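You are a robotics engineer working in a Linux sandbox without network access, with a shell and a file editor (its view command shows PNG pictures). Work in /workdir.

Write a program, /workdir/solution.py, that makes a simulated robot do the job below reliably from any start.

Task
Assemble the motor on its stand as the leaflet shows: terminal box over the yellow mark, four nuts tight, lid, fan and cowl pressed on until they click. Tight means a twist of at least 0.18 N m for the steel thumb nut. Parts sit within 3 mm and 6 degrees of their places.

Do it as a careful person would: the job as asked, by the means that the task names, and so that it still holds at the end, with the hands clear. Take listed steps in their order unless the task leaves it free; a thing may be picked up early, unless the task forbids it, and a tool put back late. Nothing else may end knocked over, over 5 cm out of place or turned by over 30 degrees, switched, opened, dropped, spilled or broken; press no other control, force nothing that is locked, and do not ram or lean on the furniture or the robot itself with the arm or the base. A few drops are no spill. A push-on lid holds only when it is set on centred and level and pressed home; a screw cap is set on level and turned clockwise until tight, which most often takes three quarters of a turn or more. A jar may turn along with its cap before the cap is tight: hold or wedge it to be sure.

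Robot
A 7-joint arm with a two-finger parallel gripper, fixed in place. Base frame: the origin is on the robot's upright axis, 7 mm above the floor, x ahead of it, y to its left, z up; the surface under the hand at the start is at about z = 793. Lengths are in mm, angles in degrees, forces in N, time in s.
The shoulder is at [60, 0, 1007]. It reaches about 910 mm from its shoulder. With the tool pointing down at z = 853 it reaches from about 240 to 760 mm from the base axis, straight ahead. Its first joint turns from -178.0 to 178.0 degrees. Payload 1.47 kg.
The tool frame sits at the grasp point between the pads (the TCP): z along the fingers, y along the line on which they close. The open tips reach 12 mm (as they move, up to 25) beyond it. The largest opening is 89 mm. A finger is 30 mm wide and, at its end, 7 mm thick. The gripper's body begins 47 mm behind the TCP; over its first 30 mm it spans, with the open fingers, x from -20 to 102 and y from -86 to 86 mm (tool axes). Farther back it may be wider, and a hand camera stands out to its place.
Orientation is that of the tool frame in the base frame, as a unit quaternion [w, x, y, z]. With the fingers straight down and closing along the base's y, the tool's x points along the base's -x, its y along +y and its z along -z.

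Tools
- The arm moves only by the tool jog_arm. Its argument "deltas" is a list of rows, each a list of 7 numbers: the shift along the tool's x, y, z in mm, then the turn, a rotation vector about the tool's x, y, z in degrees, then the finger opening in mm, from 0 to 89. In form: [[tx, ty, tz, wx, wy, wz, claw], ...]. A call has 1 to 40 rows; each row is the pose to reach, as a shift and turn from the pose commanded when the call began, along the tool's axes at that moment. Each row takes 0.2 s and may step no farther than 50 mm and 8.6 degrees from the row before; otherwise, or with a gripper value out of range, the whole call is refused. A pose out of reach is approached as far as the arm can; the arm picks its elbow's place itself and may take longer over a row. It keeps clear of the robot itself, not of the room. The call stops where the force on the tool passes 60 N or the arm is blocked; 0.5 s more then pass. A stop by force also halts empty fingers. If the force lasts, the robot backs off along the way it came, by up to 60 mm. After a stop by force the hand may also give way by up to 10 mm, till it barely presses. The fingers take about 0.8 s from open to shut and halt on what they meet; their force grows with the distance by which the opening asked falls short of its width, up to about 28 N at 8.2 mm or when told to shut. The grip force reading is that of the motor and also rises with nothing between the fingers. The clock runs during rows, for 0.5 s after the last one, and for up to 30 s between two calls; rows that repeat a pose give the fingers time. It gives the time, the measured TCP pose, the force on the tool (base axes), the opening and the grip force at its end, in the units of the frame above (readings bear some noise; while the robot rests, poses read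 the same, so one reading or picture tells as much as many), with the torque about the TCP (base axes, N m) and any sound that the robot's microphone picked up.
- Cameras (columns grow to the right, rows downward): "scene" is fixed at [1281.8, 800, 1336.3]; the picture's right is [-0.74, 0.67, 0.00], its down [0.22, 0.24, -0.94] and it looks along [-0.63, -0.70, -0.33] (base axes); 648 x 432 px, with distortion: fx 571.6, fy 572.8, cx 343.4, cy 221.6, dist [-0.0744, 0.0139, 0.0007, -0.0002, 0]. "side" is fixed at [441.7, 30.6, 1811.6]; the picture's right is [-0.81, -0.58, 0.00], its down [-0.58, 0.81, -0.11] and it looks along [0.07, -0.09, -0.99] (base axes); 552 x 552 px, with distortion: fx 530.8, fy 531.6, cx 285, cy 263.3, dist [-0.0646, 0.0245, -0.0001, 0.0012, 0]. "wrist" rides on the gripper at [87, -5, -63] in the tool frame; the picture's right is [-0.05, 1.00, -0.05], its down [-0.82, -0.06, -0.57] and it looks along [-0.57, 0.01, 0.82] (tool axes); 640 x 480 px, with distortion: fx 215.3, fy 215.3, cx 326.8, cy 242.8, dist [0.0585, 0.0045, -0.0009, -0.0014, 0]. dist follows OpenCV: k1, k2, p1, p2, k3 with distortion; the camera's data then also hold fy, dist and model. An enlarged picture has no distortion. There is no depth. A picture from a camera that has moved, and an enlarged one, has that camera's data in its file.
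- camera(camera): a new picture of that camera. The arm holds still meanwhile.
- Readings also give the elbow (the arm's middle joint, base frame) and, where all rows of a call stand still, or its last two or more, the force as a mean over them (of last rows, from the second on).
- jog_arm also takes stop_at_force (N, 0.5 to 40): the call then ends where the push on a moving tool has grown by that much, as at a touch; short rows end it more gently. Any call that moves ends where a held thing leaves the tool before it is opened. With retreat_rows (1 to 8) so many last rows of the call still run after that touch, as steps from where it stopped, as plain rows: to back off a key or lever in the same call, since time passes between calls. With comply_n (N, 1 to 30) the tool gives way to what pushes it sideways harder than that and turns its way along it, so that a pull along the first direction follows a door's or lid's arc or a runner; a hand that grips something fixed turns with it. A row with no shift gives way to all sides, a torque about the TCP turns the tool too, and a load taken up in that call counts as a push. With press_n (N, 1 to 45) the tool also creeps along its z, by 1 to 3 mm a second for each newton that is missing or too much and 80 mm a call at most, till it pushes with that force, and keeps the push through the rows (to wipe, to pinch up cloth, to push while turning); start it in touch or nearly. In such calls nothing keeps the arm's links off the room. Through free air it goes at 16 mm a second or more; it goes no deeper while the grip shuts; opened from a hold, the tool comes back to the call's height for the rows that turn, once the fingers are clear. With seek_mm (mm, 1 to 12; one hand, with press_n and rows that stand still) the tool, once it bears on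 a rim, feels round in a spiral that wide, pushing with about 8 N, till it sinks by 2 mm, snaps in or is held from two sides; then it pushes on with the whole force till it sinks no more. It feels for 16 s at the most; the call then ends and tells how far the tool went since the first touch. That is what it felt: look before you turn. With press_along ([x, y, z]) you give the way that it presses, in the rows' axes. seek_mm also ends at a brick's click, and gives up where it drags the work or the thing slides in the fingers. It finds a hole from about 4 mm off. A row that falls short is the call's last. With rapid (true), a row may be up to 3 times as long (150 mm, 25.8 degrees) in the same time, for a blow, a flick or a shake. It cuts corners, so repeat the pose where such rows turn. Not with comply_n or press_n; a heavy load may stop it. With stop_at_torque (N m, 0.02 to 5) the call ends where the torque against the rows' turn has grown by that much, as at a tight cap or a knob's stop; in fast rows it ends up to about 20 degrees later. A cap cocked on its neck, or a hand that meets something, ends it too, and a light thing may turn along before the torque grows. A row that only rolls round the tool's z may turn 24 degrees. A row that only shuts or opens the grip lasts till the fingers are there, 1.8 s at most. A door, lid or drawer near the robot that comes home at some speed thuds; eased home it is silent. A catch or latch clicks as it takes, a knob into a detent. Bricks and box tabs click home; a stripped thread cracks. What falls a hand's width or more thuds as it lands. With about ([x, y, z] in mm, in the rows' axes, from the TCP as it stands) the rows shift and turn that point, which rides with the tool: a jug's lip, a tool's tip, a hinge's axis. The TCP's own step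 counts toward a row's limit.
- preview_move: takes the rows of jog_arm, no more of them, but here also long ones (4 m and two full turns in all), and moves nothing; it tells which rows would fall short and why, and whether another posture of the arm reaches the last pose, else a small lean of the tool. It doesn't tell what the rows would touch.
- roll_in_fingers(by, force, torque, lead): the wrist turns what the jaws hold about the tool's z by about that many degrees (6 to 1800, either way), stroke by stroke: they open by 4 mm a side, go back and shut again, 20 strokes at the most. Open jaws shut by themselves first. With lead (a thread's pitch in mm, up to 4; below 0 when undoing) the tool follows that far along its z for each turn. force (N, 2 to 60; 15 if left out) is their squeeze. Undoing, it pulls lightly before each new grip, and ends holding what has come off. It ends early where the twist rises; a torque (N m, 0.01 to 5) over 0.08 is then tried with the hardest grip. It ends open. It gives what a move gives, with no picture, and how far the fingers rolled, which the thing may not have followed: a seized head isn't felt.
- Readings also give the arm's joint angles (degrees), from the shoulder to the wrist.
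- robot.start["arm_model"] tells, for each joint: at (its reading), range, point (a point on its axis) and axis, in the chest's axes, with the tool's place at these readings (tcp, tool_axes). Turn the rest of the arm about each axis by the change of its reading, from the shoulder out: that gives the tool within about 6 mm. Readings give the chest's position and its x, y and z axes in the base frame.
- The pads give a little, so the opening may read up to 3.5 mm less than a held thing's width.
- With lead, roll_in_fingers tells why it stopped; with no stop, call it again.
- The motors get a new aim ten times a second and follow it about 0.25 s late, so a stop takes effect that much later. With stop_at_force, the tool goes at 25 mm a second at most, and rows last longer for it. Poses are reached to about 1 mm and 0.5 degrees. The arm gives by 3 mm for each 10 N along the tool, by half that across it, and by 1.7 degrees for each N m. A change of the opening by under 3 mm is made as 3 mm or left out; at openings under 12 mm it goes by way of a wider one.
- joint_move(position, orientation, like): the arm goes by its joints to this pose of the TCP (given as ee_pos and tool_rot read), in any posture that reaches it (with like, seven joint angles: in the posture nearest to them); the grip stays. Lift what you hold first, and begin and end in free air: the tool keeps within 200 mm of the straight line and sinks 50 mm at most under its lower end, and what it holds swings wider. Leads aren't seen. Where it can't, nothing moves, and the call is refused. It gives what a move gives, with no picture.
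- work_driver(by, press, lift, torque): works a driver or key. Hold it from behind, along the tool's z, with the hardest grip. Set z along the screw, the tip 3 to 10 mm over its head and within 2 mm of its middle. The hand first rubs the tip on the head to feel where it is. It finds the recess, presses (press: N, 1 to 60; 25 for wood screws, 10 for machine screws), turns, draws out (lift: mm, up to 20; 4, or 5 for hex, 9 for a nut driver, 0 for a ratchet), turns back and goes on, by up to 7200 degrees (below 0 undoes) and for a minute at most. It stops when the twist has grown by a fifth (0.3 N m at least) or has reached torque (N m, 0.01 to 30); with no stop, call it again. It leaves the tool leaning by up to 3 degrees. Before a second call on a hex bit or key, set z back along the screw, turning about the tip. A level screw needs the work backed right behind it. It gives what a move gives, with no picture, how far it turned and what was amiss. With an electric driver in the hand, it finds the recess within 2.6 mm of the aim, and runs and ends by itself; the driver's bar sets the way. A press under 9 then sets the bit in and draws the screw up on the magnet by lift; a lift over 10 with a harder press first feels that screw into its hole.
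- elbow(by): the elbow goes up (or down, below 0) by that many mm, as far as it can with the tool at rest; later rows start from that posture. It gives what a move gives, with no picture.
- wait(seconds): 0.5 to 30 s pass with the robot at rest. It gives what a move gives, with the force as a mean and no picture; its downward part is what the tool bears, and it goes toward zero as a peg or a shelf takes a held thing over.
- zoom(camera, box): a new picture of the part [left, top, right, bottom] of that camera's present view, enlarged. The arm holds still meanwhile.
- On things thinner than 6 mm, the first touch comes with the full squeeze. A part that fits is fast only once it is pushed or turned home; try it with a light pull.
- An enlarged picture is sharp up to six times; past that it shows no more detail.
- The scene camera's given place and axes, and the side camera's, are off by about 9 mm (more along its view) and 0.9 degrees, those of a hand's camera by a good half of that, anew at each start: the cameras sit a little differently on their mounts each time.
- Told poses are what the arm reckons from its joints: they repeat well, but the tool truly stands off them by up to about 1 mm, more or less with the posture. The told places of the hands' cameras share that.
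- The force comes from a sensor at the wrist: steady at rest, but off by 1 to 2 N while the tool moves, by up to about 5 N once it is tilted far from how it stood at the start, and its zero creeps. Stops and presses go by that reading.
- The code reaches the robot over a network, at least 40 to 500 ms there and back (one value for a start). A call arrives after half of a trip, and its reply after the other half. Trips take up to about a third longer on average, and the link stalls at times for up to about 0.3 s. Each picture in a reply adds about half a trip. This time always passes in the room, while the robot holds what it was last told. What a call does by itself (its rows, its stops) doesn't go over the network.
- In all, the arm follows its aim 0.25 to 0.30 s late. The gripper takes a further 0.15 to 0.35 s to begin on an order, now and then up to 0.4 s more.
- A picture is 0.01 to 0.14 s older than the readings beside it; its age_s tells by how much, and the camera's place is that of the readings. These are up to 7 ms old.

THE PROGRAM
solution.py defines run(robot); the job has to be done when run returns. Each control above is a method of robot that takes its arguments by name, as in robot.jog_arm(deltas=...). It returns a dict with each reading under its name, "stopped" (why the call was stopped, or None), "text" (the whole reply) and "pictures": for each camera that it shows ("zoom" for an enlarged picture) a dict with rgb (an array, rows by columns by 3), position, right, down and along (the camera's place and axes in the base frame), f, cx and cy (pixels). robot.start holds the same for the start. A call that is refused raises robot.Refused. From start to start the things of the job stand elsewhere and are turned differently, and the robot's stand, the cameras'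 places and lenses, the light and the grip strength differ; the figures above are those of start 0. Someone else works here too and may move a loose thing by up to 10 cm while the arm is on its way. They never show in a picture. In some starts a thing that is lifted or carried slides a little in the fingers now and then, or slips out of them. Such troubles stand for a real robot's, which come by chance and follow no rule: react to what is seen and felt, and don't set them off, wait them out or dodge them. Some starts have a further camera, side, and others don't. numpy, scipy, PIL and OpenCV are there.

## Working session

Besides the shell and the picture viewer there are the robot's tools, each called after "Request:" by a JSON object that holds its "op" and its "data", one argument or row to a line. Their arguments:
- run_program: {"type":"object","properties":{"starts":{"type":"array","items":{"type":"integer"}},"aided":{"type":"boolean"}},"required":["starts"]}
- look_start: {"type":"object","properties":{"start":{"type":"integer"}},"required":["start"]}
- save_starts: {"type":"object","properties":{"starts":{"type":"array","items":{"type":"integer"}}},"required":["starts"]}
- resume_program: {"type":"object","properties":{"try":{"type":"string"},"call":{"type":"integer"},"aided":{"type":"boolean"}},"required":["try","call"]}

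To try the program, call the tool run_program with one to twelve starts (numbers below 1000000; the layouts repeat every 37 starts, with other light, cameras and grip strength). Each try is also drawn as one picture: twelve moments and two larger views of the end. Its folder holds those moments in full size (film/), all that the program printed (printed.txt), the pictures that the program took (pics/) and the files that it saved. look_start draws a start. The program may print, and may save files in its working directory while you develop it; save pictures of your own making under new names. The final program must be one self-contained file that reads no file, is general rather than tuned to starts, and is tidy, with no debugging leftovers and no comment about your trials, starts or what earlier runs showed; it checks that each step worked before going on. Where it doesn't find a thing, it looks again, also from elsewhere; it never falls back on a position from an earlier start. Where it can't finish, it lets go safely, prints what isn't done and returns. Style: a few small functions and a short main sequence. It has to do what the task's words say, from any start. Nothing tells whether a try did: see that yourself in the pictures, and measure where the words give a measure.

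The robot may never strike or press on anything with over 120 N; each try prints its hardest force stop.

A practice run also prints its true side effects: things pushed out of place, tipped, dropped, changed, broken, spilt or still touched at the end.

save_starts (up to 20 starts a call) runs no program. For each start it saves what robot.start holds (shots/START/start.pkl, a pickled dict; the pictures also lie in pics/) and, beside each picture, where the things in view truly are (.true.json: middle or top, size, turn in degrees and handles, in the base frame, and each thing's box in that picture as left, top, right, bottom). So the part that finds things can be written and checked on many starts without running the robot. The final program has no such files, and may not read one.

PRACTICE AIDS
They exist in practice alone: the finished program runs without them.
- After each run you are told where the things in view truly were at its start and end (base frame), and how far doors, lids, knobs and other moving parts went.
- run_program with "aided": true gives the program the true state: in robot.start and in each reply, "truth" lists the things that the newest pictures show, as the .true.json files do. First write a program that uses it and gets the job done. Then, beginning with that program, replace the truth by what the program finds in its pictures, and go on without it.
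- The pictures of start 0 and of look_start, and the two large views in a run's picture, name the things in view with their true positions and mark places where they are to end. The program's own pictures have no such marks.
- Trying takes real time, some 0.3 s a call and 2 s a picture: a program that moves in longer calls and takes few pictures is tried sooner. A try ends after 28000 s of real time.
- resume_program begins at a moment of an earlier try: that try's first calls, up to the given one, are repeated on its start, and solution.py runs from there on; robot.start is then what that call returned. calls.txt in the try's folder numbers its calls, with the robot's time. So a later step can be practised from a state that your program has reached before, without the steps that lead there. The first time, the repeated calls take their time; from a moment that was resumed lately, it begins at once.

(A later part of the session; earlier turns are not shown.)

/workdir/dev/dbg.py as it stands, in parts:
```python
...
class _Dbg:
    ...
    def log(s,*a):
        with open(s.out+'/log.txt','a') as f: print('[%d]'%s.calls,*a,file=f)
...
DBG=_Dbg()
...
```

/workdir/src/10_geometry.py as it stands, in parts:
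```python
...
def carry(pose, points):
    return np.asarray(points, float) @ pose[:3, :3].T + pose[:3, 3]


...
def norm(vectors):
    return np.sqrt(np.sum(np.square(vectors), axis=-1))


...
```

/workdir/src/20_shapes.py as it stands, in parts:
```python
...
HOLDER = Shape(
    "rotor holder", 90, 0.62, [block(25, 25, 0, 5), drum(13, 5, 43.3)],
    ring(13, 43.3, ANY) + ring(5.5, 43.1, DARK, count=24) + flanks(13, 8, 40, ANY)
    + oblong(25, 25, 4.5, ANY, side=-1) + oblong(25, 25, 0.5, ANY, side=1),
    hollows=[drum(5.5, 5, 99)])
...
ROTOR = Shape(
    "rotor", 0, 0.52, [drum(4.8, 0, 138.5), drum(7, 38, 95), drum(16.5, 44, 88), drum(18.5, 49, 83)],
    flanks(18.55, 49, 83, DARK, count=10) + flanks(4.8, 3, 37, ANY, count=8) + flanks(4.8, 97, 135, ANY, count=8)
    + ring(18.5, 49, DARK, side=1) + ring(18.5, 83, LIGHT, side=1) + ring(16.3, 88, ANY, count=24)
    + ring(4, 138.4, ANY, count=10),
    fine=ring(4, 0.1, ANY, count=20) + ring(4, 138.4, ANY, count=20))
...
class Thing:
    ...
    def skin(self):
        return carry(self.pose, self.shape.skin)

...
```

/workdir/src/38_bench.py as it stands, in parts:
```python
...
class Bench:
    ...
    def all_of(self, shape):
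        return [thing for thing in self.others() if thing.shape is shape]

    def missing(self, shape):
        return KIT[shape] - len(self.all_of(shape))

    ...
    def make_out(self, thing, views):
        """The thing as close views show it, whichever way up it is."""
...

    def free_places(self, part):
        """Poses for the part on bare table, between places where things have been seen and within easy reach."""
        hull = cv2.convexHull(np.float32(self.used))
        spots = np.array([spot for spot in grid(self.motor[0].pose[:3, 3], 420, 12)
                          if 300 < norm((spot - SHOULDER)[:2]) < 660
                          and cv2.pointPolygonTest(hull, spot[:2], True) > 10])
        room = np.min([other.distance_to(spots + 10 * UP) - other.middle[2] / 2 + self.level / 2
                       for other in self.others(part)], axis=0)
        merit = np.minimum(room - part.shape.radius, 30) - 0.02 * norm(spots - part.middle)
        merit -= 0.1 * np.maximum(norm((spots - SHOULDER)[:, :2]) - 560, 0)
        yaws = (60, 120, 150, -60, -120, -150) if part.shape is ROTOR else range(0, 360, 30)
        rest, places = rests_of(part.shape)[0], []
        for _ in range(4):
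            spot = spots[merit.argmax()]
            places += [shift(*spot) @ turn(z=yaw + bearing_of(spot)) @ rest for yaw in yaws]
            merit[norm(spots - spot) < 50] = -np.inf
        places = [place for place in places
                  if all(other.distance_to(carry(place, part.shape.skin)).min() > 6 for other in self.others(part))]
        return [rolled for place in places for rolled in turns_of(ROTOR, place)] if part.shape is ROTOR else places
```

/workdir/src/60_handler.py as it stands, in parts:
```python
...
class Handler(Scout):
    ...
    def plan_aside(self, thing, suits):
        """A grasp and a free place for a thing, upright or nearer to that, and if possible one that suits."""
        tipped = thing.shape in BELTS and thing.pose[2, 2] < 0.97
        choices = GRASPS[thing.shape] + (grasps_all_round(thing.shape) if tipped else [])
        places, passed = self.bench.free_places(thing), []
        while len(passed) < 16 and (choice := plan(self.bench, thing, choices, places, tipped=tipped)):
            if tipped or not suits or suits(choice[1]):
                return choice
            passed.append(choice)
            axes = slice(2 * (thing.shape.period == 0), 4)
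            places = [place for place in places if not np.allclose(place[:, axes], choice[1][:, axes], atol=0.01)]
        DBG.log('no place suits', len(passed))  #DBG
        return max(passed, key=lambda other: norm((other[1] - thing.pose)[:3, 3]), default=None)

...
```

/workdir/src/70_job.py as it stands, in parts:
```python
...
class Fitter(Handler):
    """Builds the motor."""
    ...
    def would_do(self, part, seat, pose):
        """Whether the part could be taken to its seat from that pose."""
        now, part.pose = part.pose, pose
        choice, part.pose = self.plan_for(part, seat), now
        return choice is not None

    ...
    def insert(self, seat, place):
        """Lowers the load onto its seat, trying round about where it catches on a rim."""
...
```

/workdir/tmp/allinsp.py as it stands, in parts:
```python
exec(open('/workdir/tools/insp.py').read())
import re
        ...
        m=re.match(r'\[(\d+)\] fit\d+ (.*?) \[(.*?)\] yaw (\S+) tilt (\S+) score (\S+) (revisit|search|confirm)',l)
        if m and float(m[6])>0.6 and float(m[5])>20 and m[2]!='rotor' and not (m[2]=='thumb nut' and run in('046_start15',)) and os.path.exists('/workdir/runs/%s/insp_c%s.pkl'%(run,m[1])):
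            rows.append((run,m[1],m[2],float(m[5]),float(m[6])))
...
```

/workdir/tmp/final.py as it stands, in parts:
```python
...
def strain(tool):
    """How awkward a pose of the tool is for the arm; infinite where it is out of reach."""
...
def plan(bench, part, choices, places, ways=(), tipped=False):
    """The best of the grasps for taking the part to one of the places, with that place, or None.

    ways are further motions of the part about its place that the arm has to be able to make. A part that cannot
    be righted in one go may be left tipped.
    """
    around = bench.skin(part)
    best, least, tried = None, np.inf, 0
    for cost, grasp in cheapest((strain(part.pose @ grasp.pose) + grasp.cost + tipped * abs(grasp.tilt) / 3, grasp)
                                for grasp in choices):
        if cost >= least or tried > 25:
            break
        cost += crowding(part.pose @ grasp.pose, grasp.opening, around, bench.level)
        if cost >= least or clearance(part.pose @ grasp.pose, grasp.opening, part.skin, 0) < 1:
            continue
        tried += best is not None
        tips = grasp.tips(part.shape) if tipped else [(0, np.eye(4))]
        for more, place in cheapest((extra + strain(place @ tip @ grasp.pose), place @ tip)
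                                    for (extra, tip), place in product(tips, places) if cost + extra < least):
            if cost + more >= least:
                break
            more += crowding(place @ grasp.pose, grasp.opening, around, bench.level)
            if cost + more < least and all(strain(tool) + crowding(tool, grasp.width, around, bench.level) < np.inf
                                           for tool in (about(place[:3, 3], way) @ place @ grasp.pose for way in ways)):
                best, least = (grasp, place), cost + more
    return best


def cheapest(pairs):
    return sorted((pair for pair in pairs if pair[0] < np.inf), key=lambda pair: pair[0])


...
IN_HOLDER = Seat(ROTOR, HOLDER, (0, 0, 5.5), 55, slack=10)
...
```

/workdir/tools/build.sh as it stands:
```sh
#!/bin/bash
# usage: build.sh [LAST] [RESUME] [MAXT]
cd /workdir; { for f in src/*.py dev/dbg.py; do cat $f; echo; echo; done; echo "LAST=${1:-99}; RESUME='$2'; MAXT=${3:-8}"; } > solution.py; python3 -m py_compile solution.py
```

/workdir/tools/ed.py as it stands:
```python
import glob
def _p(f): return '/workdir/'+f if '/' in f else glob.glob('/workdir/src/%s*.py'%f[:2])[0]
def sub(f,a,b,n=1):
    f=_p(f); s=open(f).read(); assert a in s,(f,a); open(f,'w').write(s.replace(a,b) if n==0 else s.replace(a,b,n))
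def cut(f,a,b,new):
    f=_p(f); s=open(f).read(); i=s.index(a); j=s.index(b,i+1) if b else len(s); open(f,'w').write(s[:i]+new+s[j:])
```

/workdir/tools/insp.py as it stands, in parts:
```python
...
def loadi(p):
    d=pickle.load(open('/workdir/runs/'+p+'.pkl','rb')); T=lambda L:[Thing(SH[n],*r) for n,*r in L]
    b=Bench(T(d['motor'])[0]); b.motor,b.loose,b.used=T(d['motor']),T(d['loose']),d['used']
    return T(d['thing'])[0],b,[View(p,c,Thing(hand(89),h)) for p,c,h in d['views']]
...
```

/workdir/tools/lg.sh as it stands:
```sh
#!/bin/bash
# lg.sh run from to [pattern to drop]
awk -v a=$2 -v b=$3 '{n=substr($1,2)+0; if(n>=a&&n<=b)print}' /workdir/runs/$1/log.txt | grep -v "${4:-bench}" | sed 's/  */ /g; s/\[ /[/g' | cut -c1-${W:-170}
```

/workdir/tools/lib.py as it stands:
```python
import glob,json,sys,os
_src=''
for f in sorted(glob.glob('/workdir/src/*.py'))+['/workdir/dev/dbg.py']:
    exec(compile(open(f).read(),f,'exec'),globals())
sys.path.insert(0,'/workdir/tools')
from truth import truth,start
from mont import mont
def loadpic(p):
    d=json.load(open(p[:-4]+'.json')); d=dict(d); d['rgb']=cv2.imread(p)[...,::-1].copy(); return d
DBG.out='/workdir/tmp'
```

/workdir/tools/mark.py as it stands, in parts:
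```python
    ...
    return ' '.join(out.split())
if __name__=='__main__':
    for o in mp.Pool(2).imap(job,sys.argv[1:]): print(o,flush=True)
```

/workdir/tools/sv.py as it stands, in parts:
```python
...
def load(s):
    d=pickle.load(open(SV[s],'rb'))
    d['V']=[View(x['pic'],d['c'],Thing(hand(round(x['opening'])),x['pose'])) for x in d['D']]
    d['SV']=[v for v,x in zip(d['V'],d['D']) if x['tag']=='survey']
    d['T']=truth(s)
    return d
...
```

```bash
cd /workdir && for s in 103 106 109; do echo == $s; awk '/STEP 6/,0' runs/051_start$s/log.txt | grep "PLAN\|took\|slid\|check_load\|take$\|gap" | grep -v none | sed 's/  */ /g' | cut -c1-150; done; echo; W=150 tools/lg.sh 051_start106 60 135 'bench\|hunches' | head -60
```

```text
== 103
[222] PLAN seat on rotor holder rotor w 37 tilt 55 cost 12.3 r610 att [-18. -30. -30.] bend 19 -> r590 att [ 35. -42. -140.] bend 38 tip 0
[222] PLAN aside rotor w 37 tilt 75 cost 12.3 r689 att [-10. -12. -40.] bend 46 -> r614 att [ -8. -13. -30.] bend 34 tip 89
[228] fit044 rotor [789.94 145.83 819.54] yaw -27.9 tilt 90.1 score 1.09 take
[228] fit045 rotor [790.05 145.74 819.91] yaw -26.2 tilt 90.3 score 1.06 take
[228] took rotor opening 36.3 off [-0.69 0.26 -0.21 -0.05 0.17 0.12]
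[239] PLAN seat on rotor holder rotor w 37 tilt 55 cost 12.3 r611 att [-18. -30. -30.] bend 18 -> r590 att [ 35. -42. -140.] bend 38 tip 0
[245] fit048 rotor [476.8 533.4 818.83] yaw 31.8 tilt 90.1 score 1.00 take
[245] fit049 rotor [476.88 533.42 819.17] yaw 115.3 tilt 90.0 score 1.06 take
[245] took rotor opening 36.3 off [-0.12 0.08 -0.12 -0.11 0.06 0.13]
[249] fit050 rotor [647.02 125.94 861.15] yaw 51.4 tilt 0.4 score 1.17 check_load
[249] slid 0.14 [-0.03 -0.04 -0.02 -0.13 0.03 -0. ] opening 36.3
[252] gap 0.7 [-0.3 0.8 -2.4] [ 0.35 -0.1 ]
[261] PLAN seat on stand rotor w 9.6 tilt 0 cost 0.2 r600 att [ 0. 0. -8.] bend 68 -> r619 att [-0. 0. -1.] bend 72 tip 0
[267] fit055 rotor [647.72 125.51 807.57] yaw 123.9 tilt 0.3 score 1.24 take
[267] fit056 rotor [647.82 126.02 806.93] yaw 123.9 tilt 0.4 score 1.33 take
[267] took rotor opening 9.6 off [ 0.11 0.27 0.89 -0.18 -0.38 0.45]
[270] fit057 rotor [619.4 266.48 938.17] yaw 144.5 tilt 0.7 score 1.27 check_load
[270] slid 0.17 [ 0.05 -0.4 0.13 -0.09 -0.08 0. ] opening 9.6
[273] gap 0.3 [-0.5 0.7 1.8] [0.79 0.24]
== 106
[244] PLAN seat on rotor holder rotor w 37 tilt -55 cost 12.6 r550 att [-30. 18. 59.] bend 82 -> r641 att [ 54. 9. 100.] bend 99 tip 0
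[244] PLAN aside rotor w 37 tilt -95 cost 12.6 r668 att [ -1. -4. -16.] bend 54 -> r544 att [ 4. -2. 60.] bend 43 tip 89
[250] fit046 rotor [508.45 406.5 814.24] yaw -154.8 tilt 90.3 score 0.89 take
[250] fit047 rotor [509.96 407.19 815.21] yaw 23.9 tilt 89.8 score 1.02 take
[250] took rotor opening 36.7 off [-0.93 -0.31 0.06 -0.12 -0.18 0.07]
[261] PLAN seat on rotor holder rotor w 37 tilt -55 cost 12.7 r554 att [-31. 18. 60.] bend 83 -> r641 att [ 54. 9. 100.] bend 99 tip 0
[269] fit050 rotor [304.32 455.44 814.06] yaw -53.1 tilt 90.5 score 0.51 take
[269] fit051 rotor [304.02 456.08 813.93] yaw -55.4 tilt 90.2 score 0.53 take
[269] took rotor opening 36.4 off [ 0.09 -0.9 0.05 0.61 -0.1 0.93]
[272] fit052 rotor [601.1 341.68 857.65] yaw 130.9 tilt 0.1 score 1.06 check_load
[272] slid 0.20 [-0.06 -0.28 -0.34 -0.09 0.01 -0. ] opening 36.4
[275] gap 32.9 [-2.3 -1.3 -4.4] [-0.87 -1.24]
[277] gap -1.7 [-3.2 -1.7 -2.3] [-0.89 -0.83]
[286] PLAN seat on stand rotor w 9.6 tilt 0 cost 0.2 r639 att [-0. 0. 9.] bend 72 -> r510 att [ -0. 0. -12.] bend 62 tip 0
[292] fit057 rotor [599.28 341.38 800.45] yaw 130.5 tilt 0.3 score 1.24 take
[292] fit058 rotor [600.36 342.21 802.45] yaw 130.5 tilt 0.2 score 1.33 take
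[292] took rotor opening 9.7 off [-0.37 -0.41 0.12 0.02 -0.1 -0.01]
[295] fit059 rotor [432.39 350.2 935.12] yaw 120.9 tilt 0.3 score 0.88 check_load
[295] slid 0.58 [ 0.17 -0.45 -0.33 -0.04 0.01 -0. ] opening 9.7
[298] gap -1.2 [-0.5 -0.8 -1.2] [ 0.06 -0.69]
== 109
[171] PLAN seat on rotor holder rotor w 9.6 tilt 75 cost 29.1 r524 att [ 12. -17. -12.] bend 23 -> r562 att [ 73. 18. -76.] bend 112 tip 0
[177] fit036 rotor [669.27 204.26 826.05] yaw -138.6 tilt 90.0 score 1.07 take
[177] fit037 rotor [669.44 204.05 826.95] yaw 8.3 tilt 90.9 score 1.01 take
[177] took rotor opening 9.6 off [ 0.21 0.33 -0.75 -0.12 0.15 -0.13]
[180] fit038 rotor [600.26 140.7 867.45] yaw 131.1 tilt 1.6 score 1.35 check_load
[180] slid 0.66 [ 4.38 -1.06 -0.2 -0.59 -2.49 -0.01] opening 9.6
[183] gap 0.3 [-0.9 -0.5 2.7] [-0.05 0.14]
[192] PLAN seat on stand rotor w 9.6 tilt 0 cost 0.1 r558 att [-0. -0. -7.] bend 64 -> r494 att [-0. -0. 15.] bend 63 tip 0
[200] fit043 rotor [601.22 138.04 813.28] yaw -7.0 tilt 0.1 score 1.32 take
[200] fit044 rotor [601.12 138.18 813.34] yaw -7.0 tilt 0.1 score 1.34 take
[200] took rotor opening 9.6 off [-0.16 0.14 -0.32 -0.15 -0.18 0.15]
[203] fit045 rotor [474.65 270.8 944.81] yaw 33.5 tilt 0.3 score 0.94 check_load
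[203] slid 0.26 [ 0.54 0.2 0.07 0.09 -0.48 -0. ] opening 9.6
[206] gap -0.1 [-0.6 -0.3 2.6] [0.27 0.07]

[64] fit010 stator [195.72 506.63 795.58] yaw -161.8 tilt 0.0 score 1.08 revisit
[64] sits? stator [-265.7 94.68 -48.2 ] tilt 0.0 yaw -147.8 score 1.08
[64] PLAN seat on stand stator w 70.8 tilt 0 cost 1.1 r524 att [-0. 0. -57.] bend 50 -> r510 att [0. -0. 123.] bend 57 tip 0
[66] fit011 stator [195.93 506.84 795.66] yaw -162.2 tilt 0.0 score 1.04 see
[70] fit012 stator [196.22 507.01 795.66] yaw -162.2 tilt 0.0 score 1.06 take
[70] fit013 stator [196.18 506.92 795.76] yaw -162.2 tilt 0.1 score 1.06 take
[70] took stator opening 70.9 off [-0.17 -0.07 -0.11 0.11 0.02 0.15]
[73] fit014 stator [431.59 349.99 860.61] yaw -14.4 tilt 1.8 score 0.68 check_load
[73] slid 9.77 [0.46 0.12 -10.45 0.13 -1.62 0. ] opening 70.9
[74] fit015 stand [430.94 350.25 795.78] yaw -14.2 tilt 0.0 score 1.04 see
[74] base moved [0.37 -0.13 0. 0. 0. -0.19]
[76] gap 3.6 [-0.6 -0.3 -7.5] [-0.61 0.01]
[78] gap 3.6 [-0.8 -0.2 -6.9] [-1.01 -0.09]
[80] gap 4.1 [-0.3 -0.6 -8. ] [0.58 -0.24]
[82] gap 3.4 [-0.2 -0.6 -7.8] [-1.41 0.41]
[84] gap 4.3 [-1.6 0.7 -6.3] [-0.04 -0.53]
[86] gap 4.4 [-0.3 -1. -7.9] [0.06 -0.01]
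[88] gap 3.9 [-0.9 0.8 -6.8] [-1.29 -0.92]
[90] gap 4.7 [-0.5 -0.6 -7.9] [1.98 -0.24]
[92] gap 4.1 [-0.6 -1.5 -7.6] [-0.78 0.73]
[94] gap 3.8 [0.2 -1.2 -6.7] [-2.18 0.43]
[96] gap 4.1 [0.8 2.8 -6.7] [-1.62 -0.71]
[98] gap 5.5 [-0.7 0.1 -6.4] [1.34 -1.1 ]
[100] gap 5.4 [-0.3 -1.5 -8. ] [0.92 -0.17]
[102] gap 4.8 [-0.1 -1.7 -7.9] [-2.08 0.43]
[104] gap 4.7 [0.3 0.3 -6.6] [-2.26 -0.2 ]
[106] gap 5.5 [0.5 2.3 -7.5] [-0.13 -1.16]
[108] fit016 stator [431.72 349.99 867.31] yaw -14.4 tilt 0.5 score 0.88 check_load
[108] slid 2.70 [0.76 0.2 -4.52 0.16 0.51 0.01] opening 70.6
[109] fit017 stand [430.87 350.36 795.78] yaw -14.2 tilt 0.0 score 1.01 see
[109] base moved [-0.09 0.08 0. -0. -0. 0.01]
[111] gap 0.7 [-1. -1. -1.7] [-0.38 -0.19]
[114] fit018 stator [431.35 351.02 844.05] yaw -13.6 tilt 0.6 score 0.87 see
[114] sits? stator [0.3 0.77 0.28] tilt 0.6 yaw 0.5 score 0.87
[120] fit019 stator [430.87 350.87 843.2 ] yaw -6.3 tilt 0.0 score 0.95 confirm
[120] sits? stator [-0.13 0.5 -0.57] tilt 0.0 yaw 7.9 score 0.95
[120] TROUBLE step 3 call 120: the stator is not on its seat <install put_on confirm> 
[121] STEP 3 install ['stator'] sim 287 real 358
[129] fit020 stator [430.82 350.86 843.23] yaw -6.4 tilt 0.0 score 0.95 revisit
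[129] sits? stator [-0.17 0.48 -0.55] tilt 0.0 yaw 7.8 score 0.95
[129] PLAN seat on stand stator w 70.8 tilt 0 cost 0.3 r510 att [-0. 0. -50.] bend 57 -> r510 att [-0. 0. -58.] bend 57 tip 0
[131] fit021 stator [431.03 350.96 843.39] yaw -6.2 tilt 0.0 score 1.07 see
[135] fit022 stator [431.15 351. 843.39] yaw -6.3 tilt 0.0 score 1.13 take
[135] fit023 stator [431.41 350.95 843.87] yaw -6.2 tilt 0.1 score 1.11 take
[135] took stator opening 70.9 off [-0.16 -0.09 -0.14 0.11 -0.01 0.08]
```

```bash
cd /workdir && cat tools/insp.py && cat > tools/aside.py <<'E'
exec(open('/workdir/tools/insp.py').read())
import multiprocessing as mp, re
cv2.setNumThreads(1); DBG.log=lambda *a:0; DBG.quiet=1
def seg(a,b,c): return norm((np.linspace(a,b,50)-c)[:,:2]).min()
def job(p):
    t,b,V=loadi(p); cache='/workdir/tmp/as_%s.pkl'%p.replace('/','_')
    if not os.path.exists(cache): pickle.dump(b.make_out(t,V).pose,open(cache,'wb'))
    t=Thing(ROTOR,pickle.load(open(cache,'rb'))); b.loose.append(t)
    if b.missing(HOLDER): return p+' no holder'
    f=Fitter.__new__(Fitter); f.bench=b; t0=time.time()
    ch=f.plan_aside(t,partial(f.would_do,t,IN_HOLDER))
    if not ch: return p+' none'
    q=carry(ch[1],ROTOR.middle); ok=f.would_do(t,IN_HOLDER,ch[1]); m=b.motor[0].middle; h=b.all_of(HOLDER)[0].middle
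    return '%-24s ok %d cost %4.1f | way1 %3d motor %3d | way2 %3d motor %3d | %.0fs'%(p,ok,DBG.cost,norm((q-t.middle)[:2]),seg(t.middle,q,m),norm((q-h)[:2]),seg(q,h,m),time.time()-t0)
if __name__=='__main__':
    J=[]
    for f in sorted(glob.glob('/workdir/runs/0[45][0-9]_*/log.txt')):
        for l in open(f):
            if 'PLAN aside rotor w' in l:
                p='%s/insp_c%s'%(f.split('/')[3],re.match(r'\[(\d+)',l).group(1))
                if os.path.exists('/workdir/runs/'+p+'.pkl'): J.append(p)
    for o in mp.Pool(2).imap(job,J): print(o,flush=True)
E
time python3 tools/aside.py | tee tmp/as0.txt
```

```text
exec(open('/workdir/tools/lib.py').read())
SH={s.name:s for s in [*KIT,STAND]}
DBG.quiet=1
def loadi(p):
    d=pickle.load(open('/workdir/runs/'+p+'.pkl','rb')); T=lambda L:[Thing(SH[n],*r) for n,*r in L]
    b=Bench(T(d['motor'])[0]); b.motor,b.loose,b.used=T(d['motor']),T(d['loose']),d['used']
    return T(d['thing'])[0],b,[View(p,c,Thing(hand(89),h)) for p,c,h in d['views']]
def rings(t,views,rs,zs,n=8):
    out=[]; SL=[v.slopes(max(1.2,0.4*v.scale_at(t.middle))) for v in views]
    for side in (1,-1):
      res=[]
      for tone,nm in ((LIGHT,'LIGHT'),(DARK,'DARK'),(ANY,'ANY'),(BLUE,'BLUE'),(NOT_BLUE,'NOT_BLUE')):
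        for r in rs:
            e=np.float32(ring(r,0,tone,side=side,count=48)); P=np.array([t.pose@shift(z=z) for z in zs])
            sc=np.mean([likeness(v,s,inverse(v.pose)@P,e) for v,s in zip(views,SL)],axis=0)
            res+=[(s-0.06*(nm=='ANY'),r,z,nm) for s,z in zip(sc,zs)]
      res.sort(reverse=True); keep=[]
      for s,r,z,nm in res:
        if all(abs(r-k[1])>0.8+0.3*abs(z-k[2]) for k in keep): keep.append((s,r,z,nm))
        if len(keep)>=n: break
      print('side',side,' '.join('(%.1f,%.1f,%s %.2f)'%(r,z,nm,s) for s,r,z,nm in keep))
def draw(t,views,name,screens=()):
    F=[]
    for k,v in enumerate(views):
        im=v.picture['rgb'][...,::-1].copy()
        for _,e in sights_of(t,t.edges,[v],screens):
            for u in trace(v,inverse(v.pose)@t.pose,e)[0]: cv2.circle(im,(int(u.real*16),int(u.imag*16)),12,(0,255,0),-1,cv2.LINE_AA,4)
        c=v.project(t.middle); r=int(t.shape.radius*v.scale_at(t.middle)*1.1)
        im=cv2.getRectSubPix(im,(2*r,2*r),(c.real,c.imag)); F.append('/workdir/tmp/%s%d.png'%(name,k)); cv2.imwrite(F[-1],cv2.resize(im,(400,400),interpolation=cv2.INTER_CUBIC))
    return F
def runviews(run,a,b,V0):
    import re
    c=inverse(V0.told)@V0.pose; m=inverse(V0.told)@V0.carrier.pose; out=[]
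    C=[int(l.split()[0]) for l in open('/workdir/runs/%s/trace.txt'%run) if ' zoom ' in l]
    for n,p in zip(C,sorted(glob.glob('/workdir/runs/%s/pics/*_zoom.png'%run),key=lambda p:int(os.path.basename(p).split('_')[0]))):
        if a<=n<=b:
            d=loadpic(p); out.append(View(d,c,Thing(hand(89),camera_pose(d)@m)))
    return out
044_start14/insp_c168    ok 1 cost 13.8 | way1 372 motor  35 | way2 339 motor  25 | 2s
044_start16/insp_c182    ok 1 cost 12.8 | way1 105 motor 167 | way2 296 motor  83 | 1s
044_start16/insp_c200    ok 1 cost 16.1 | way1 110 motor 161 | way2 346 motor  35 | 1s
044_start16/insp_c217    ok 1 cost 16.1 | way1 110 motor 161 | way2 346 motor  35 | 1s
044_start16/insp_c234    ok 1 cost 16.1 | way1 110 motor 162 | way2 346 motor  35 | 1s
044_start16/insp_c253    ok 1 cost 16.1 | way1 110 motor 163 | way2 346 motor  35 | 1s
044_start16/insp_c277    ok 1 cost 16.1 | way1 112 motor 162 | way2 346 motor  35 | 1s
044_start16/insp_c296    ok 1 cost 16.1 | way1 110 motor 162 | way2 346 motor  35 | 1s
044_start16/insp_c313    ok 1 cost 16.1 | way1 109 motor 162 | way2 346 motor  35 | 1s
044_start16/insp_c330    ok 1 cost 16.1 | way1 111 motor 161 | way2 346 motor  35 | 1s
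044_start16/insp_c349    ok 1 cost 16.1 | way1 110 motor 163 | way2 346 motor  35 | 1s
044_start16/insp_c373    ok 1 cost 16.1 | way1 110 motor 162 | way2 346 motor  35 | 1s
044_start16/insp_c392    ok 1 cost 12.2 | way1   3 motor 164 | way2 292 motor  82 | 2s
044_start16/insp_c409    ok 1 cost 16.1 | way1 111 motor 163 | way2 346 motor  35 | 1s
044_start16/insp_c426    ok 1 cost 16.1 | way1 110 motor 161 | way2 346 motor  35 | 1s
044_start16/insp_c445    ok 1 cost 16.1 | way1 111 motor 163 | way2 346 motor  35 | 1s
044_start16/insp_c469    ok 1 cost 16.1 | way1 110 motor 162 | way2 346 motor  35 | 1s
044_start16/insp_c488    ok 1 cost 16.1 | way1 110 motor 163 | way2 346 motor  35 | 1s
044_start16/insp_c505    ok 1 cost 16.1 | way1 110 motor 162 | way2 346 motor  35 | 1s
044_start16/insp_c522    ok 1 cost 16.1 | way1 110 motor 161 | way2 346 motor  35 | 1s
044_start16/insp_c541    ok 1 cost 16.1 | way1 111 motor 162 | way2 346 motor  35 | 2s
044_start16/insp_c560    ok 1 cost 16.1 | way1 111 motor 167 | way2 346 motor  35 | 2s
044_start16/insp_c577    ok 1 cost 16.1 | way1 109 motor 162 | way2 346 motor  35 | 1s
044_start16/insp_c596    ok 1 cost 16.1 | way1 110 motor 163 | way2 346 motor  35 | 1s
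044_start16/insp_c613    ok 1 cost 16.1 | way1 110 motor 163 | way2 346 motor  35 | 1s
044_start16/insp_c630    ok 1 cost 16.1 | way1 110 motor 162 | way2 346 motor  35 | 1s
044_start16/insp_c656    ok 1 cost 16.1 | way1 110 motor 163 | way2 346 motor  35 | 1s
044_start16/insp_c673    ok 1 cost 16.1 | way1 109 motor 162 | way2 346 motor  35 | 1s
044_start16/insp_c692    ok 1 cost 16.1 | way1 110 motor 162 | way2 346 motor  35 | 1s
044_start16/insp_c709    ok 1 cost 16.1 | way1 110 motor 162 | way2 346 motor  35 | 1s
044_start16/insp_c726    ok 1 cost 16.1 | way1 110 motor 162 | way2 346 motor  35 | 2s
044_start29/insp_c39     ok 1 cost 12.3 | way1 375 motor  32 | way2 444 motor  41 | 1s
044_start3/insp_c189     ok 1 cost 13.6 | way1 222 motor 126 | way2 250 motor 126 | 1s
044_start31/insp_c39 no holder
045_start27/insp_c239    ok 1 cost 13.6 | way1 185 motor 120 | way2 293 motor 121 | 1s
045_start32/insp_c168    ok 1 cost 12.5 | way1 319 motor 111 | way2 373 motor  65 | 1s
046_start15/insp_c161    ok 1 cost 13.7 | way1 303 motor  75 | way2 248 motor 138 | 1s
046_start23/insp_c229    ok 1 cost 12.7 | way1 281 motor 126 | way2 348 motor  83 | 1s
046_start28/insp_c204    ok 1 cost 14.1 | way1 284 motor  81 | way2 313 motor  54 | 1s
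046_start34/insp_c170    ok 1 cost 14.2 | way1 210 motor 178 | way2 334 motor  94 | 1s
047_start37/insp_c175    ok 1 cost 13.8 | way1 280 motor  12 | way2 293 motor  44 | 2s
047_start53/insp_c189    ok 1 cost 12.8 | way1 104 motor 167 | way2 295 motor  84 | 1s
047_start66/insp_c39     ok 1 cost 12.3 | way1 376 motor  32 | way2 444 motor  41 | 1s
047_start73/insp_c183    ok 1 cost 12.6 | way1 318 motor  45 | way2 369 motor  23 | 1s
049_start52/insp_c163    ok 1 cost 13.6 | way1 304 motor  72 | way2 248 motor 137 | 1s
051_start103/insp_c222   ok 1 cost 12.3 | way1 454 motor  15 | way2 444 motor  49 | 1s
051_start106/insp_c244   ok 1 cost 12.6 | way1 320 motor 115 | way2 377 motor  66 | 1s
real	5m45.351s
user	10m52.553s
sys	0m16.532s
```

```bash
cd /workdir && cp -r src tmp/src_pre_over && cat > tmp/e.py <<'E'
import sys; sys.path.insert(0,'/workdir/tools')
from ed import *
sub('38','''    def free_places(self, part):''','''    def overflight(self, start, end):
        """A cost for a way that leads over the motor: a part that drops from there may bounce off the table."""
        nearest = norm((np.linspace(start, end, 20) - self.motor[0].middle)[..., :2]).min(axis=0)
        return np.clip(135 - nearest, 0, 60) / 5

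    def free_places(self, part):''')
sub('38',"- 560, 0)\n","- 560, 0) + self.overflight(part.middle, spots)\n")
sub('38',"for _ in range(4):\n            spot","for _ in range(6):\n            spot")
sub('50',"    around = bench.skin(part)\n","    around, risks = bench.skin(part), [bench.overflight(part.middle, carry(at, part.shape.middle)) for at in places]\n")
sub('50',"""        for more, place in cheapest((extra + strain(place @ tip @ grasp.pose), place @ tip)
                                    for (extra, tip), place in product(tips, places) if cost + extra < least):""",
"""        for more, place in cheapest((extra + risk - min(risks) + strain(place @ tip @ grasp.pose), place @ tip)
                                    for (extra, tip), (risk, place) in product(tips, zip(risks, places))
                                    if cost + extra < least):""")
sub('60',"len(passed) < 16","len(passed) < 30")
E
python3 tmp/e.py; sed -i "s/if os.path.exists('\/workdir\/runs\/'+p+'.pkl'): J.append(p)/if os.path.exists('\/workdir\/runs\/'+p+'.pkl') and not (p.startswith('044_start16') and int(p.split('_c')[1])>200): J.append(p)/" tools/aside.py; time python3 tools/aside.py
```

```text
044_start14/insp_c168    ok 1 cost 12.4 | way1  33 motor 152 | way2  89 motor 143 | 2s
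044_start16/insp_c182    ok 1 cost 13.3 | way1  54 motor 164 | way2 190 motor 137 | 1s
044_start16/insp_c200    ok 1 cost 16.1 | way1 110 motor 161 | way2 346 motor  35 | 2s
044_start29/insp_c39     ok 1 cost 12.3 | way1 375 motor  32 | way2 444 motor  41 | 1s
044_start3/insp_c189     ok 1 cost 12.4 | way1  75 motor 143 | way2 297 motor  55 | 1s
044_start31/insp_c39 no holder
045_start27/insp_c239    ok 1 cost 13.6 | way1 175 motor 122 | way2 280 motor 142 | 1s
045_start32/insp_c168    ok 1 cost 29.0 | way1 192 motor 142 | way2 268 motor 110 | 2s
046_start15/insp_c161    ok 1 cost 12.5 | way1 228 motor 113 | way2 428 motor  51 | 1s
046_start23/insp_c229    ok 1 cost 12.9 | way1 265 motor 128 | way2 334 motor  87 | 1s
046_start28/insp_c204    ok 1 cost 12.6 | way1 267 motor 132 | way2 215 motor 153 | 1s
046_start34/insp_c170    ok 1 cost 14.2 | way1 210 motor 178 | way2 334 motor  94 | 1s
047_start37/insp_c175    ok 1 cost 12.9 | way1 146 motor 121 | way2  88 motor 147 | 2s
047_start53/insp_c189    ok 1 cost 13.3 | way1  54 motor 164 | way2 190 motor 137 | 1s
047_start66/insp_c39     ok 1 cost 12.3 | way1 376 motor  32 | way2 444 motor  41 | 1s
047_start73/insp_c183    ok 1 cost 13.1 | way1 274 motor  55 | way2 337 motor   4 | 1s
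049_start52/insp_c163    ok 1 cost 12.5 | way1 232 motor 112 | way2 428 motor  50 | 1s
051_start103/insp_c222   ok 1 cost 12.3 | way1 454 motor  15 | way2 444 motor  49 | 1s
051_start106/insp_c244   ok 1 cost 13.0 | way1 187 motor 144 | way2 267 motor 112 | 1s
real	0m13.208s
user	0m24.637s
sys	0m0.126s
```

```bash
cd /workdir && cp tmp/src_pre_over/*.py src/ && grep -c overflight src/*.py | grep -v ":0"; grep -c by_its_mark src/30_vision.py; tools/build.sh 99 "" 12
```

```text
2
```

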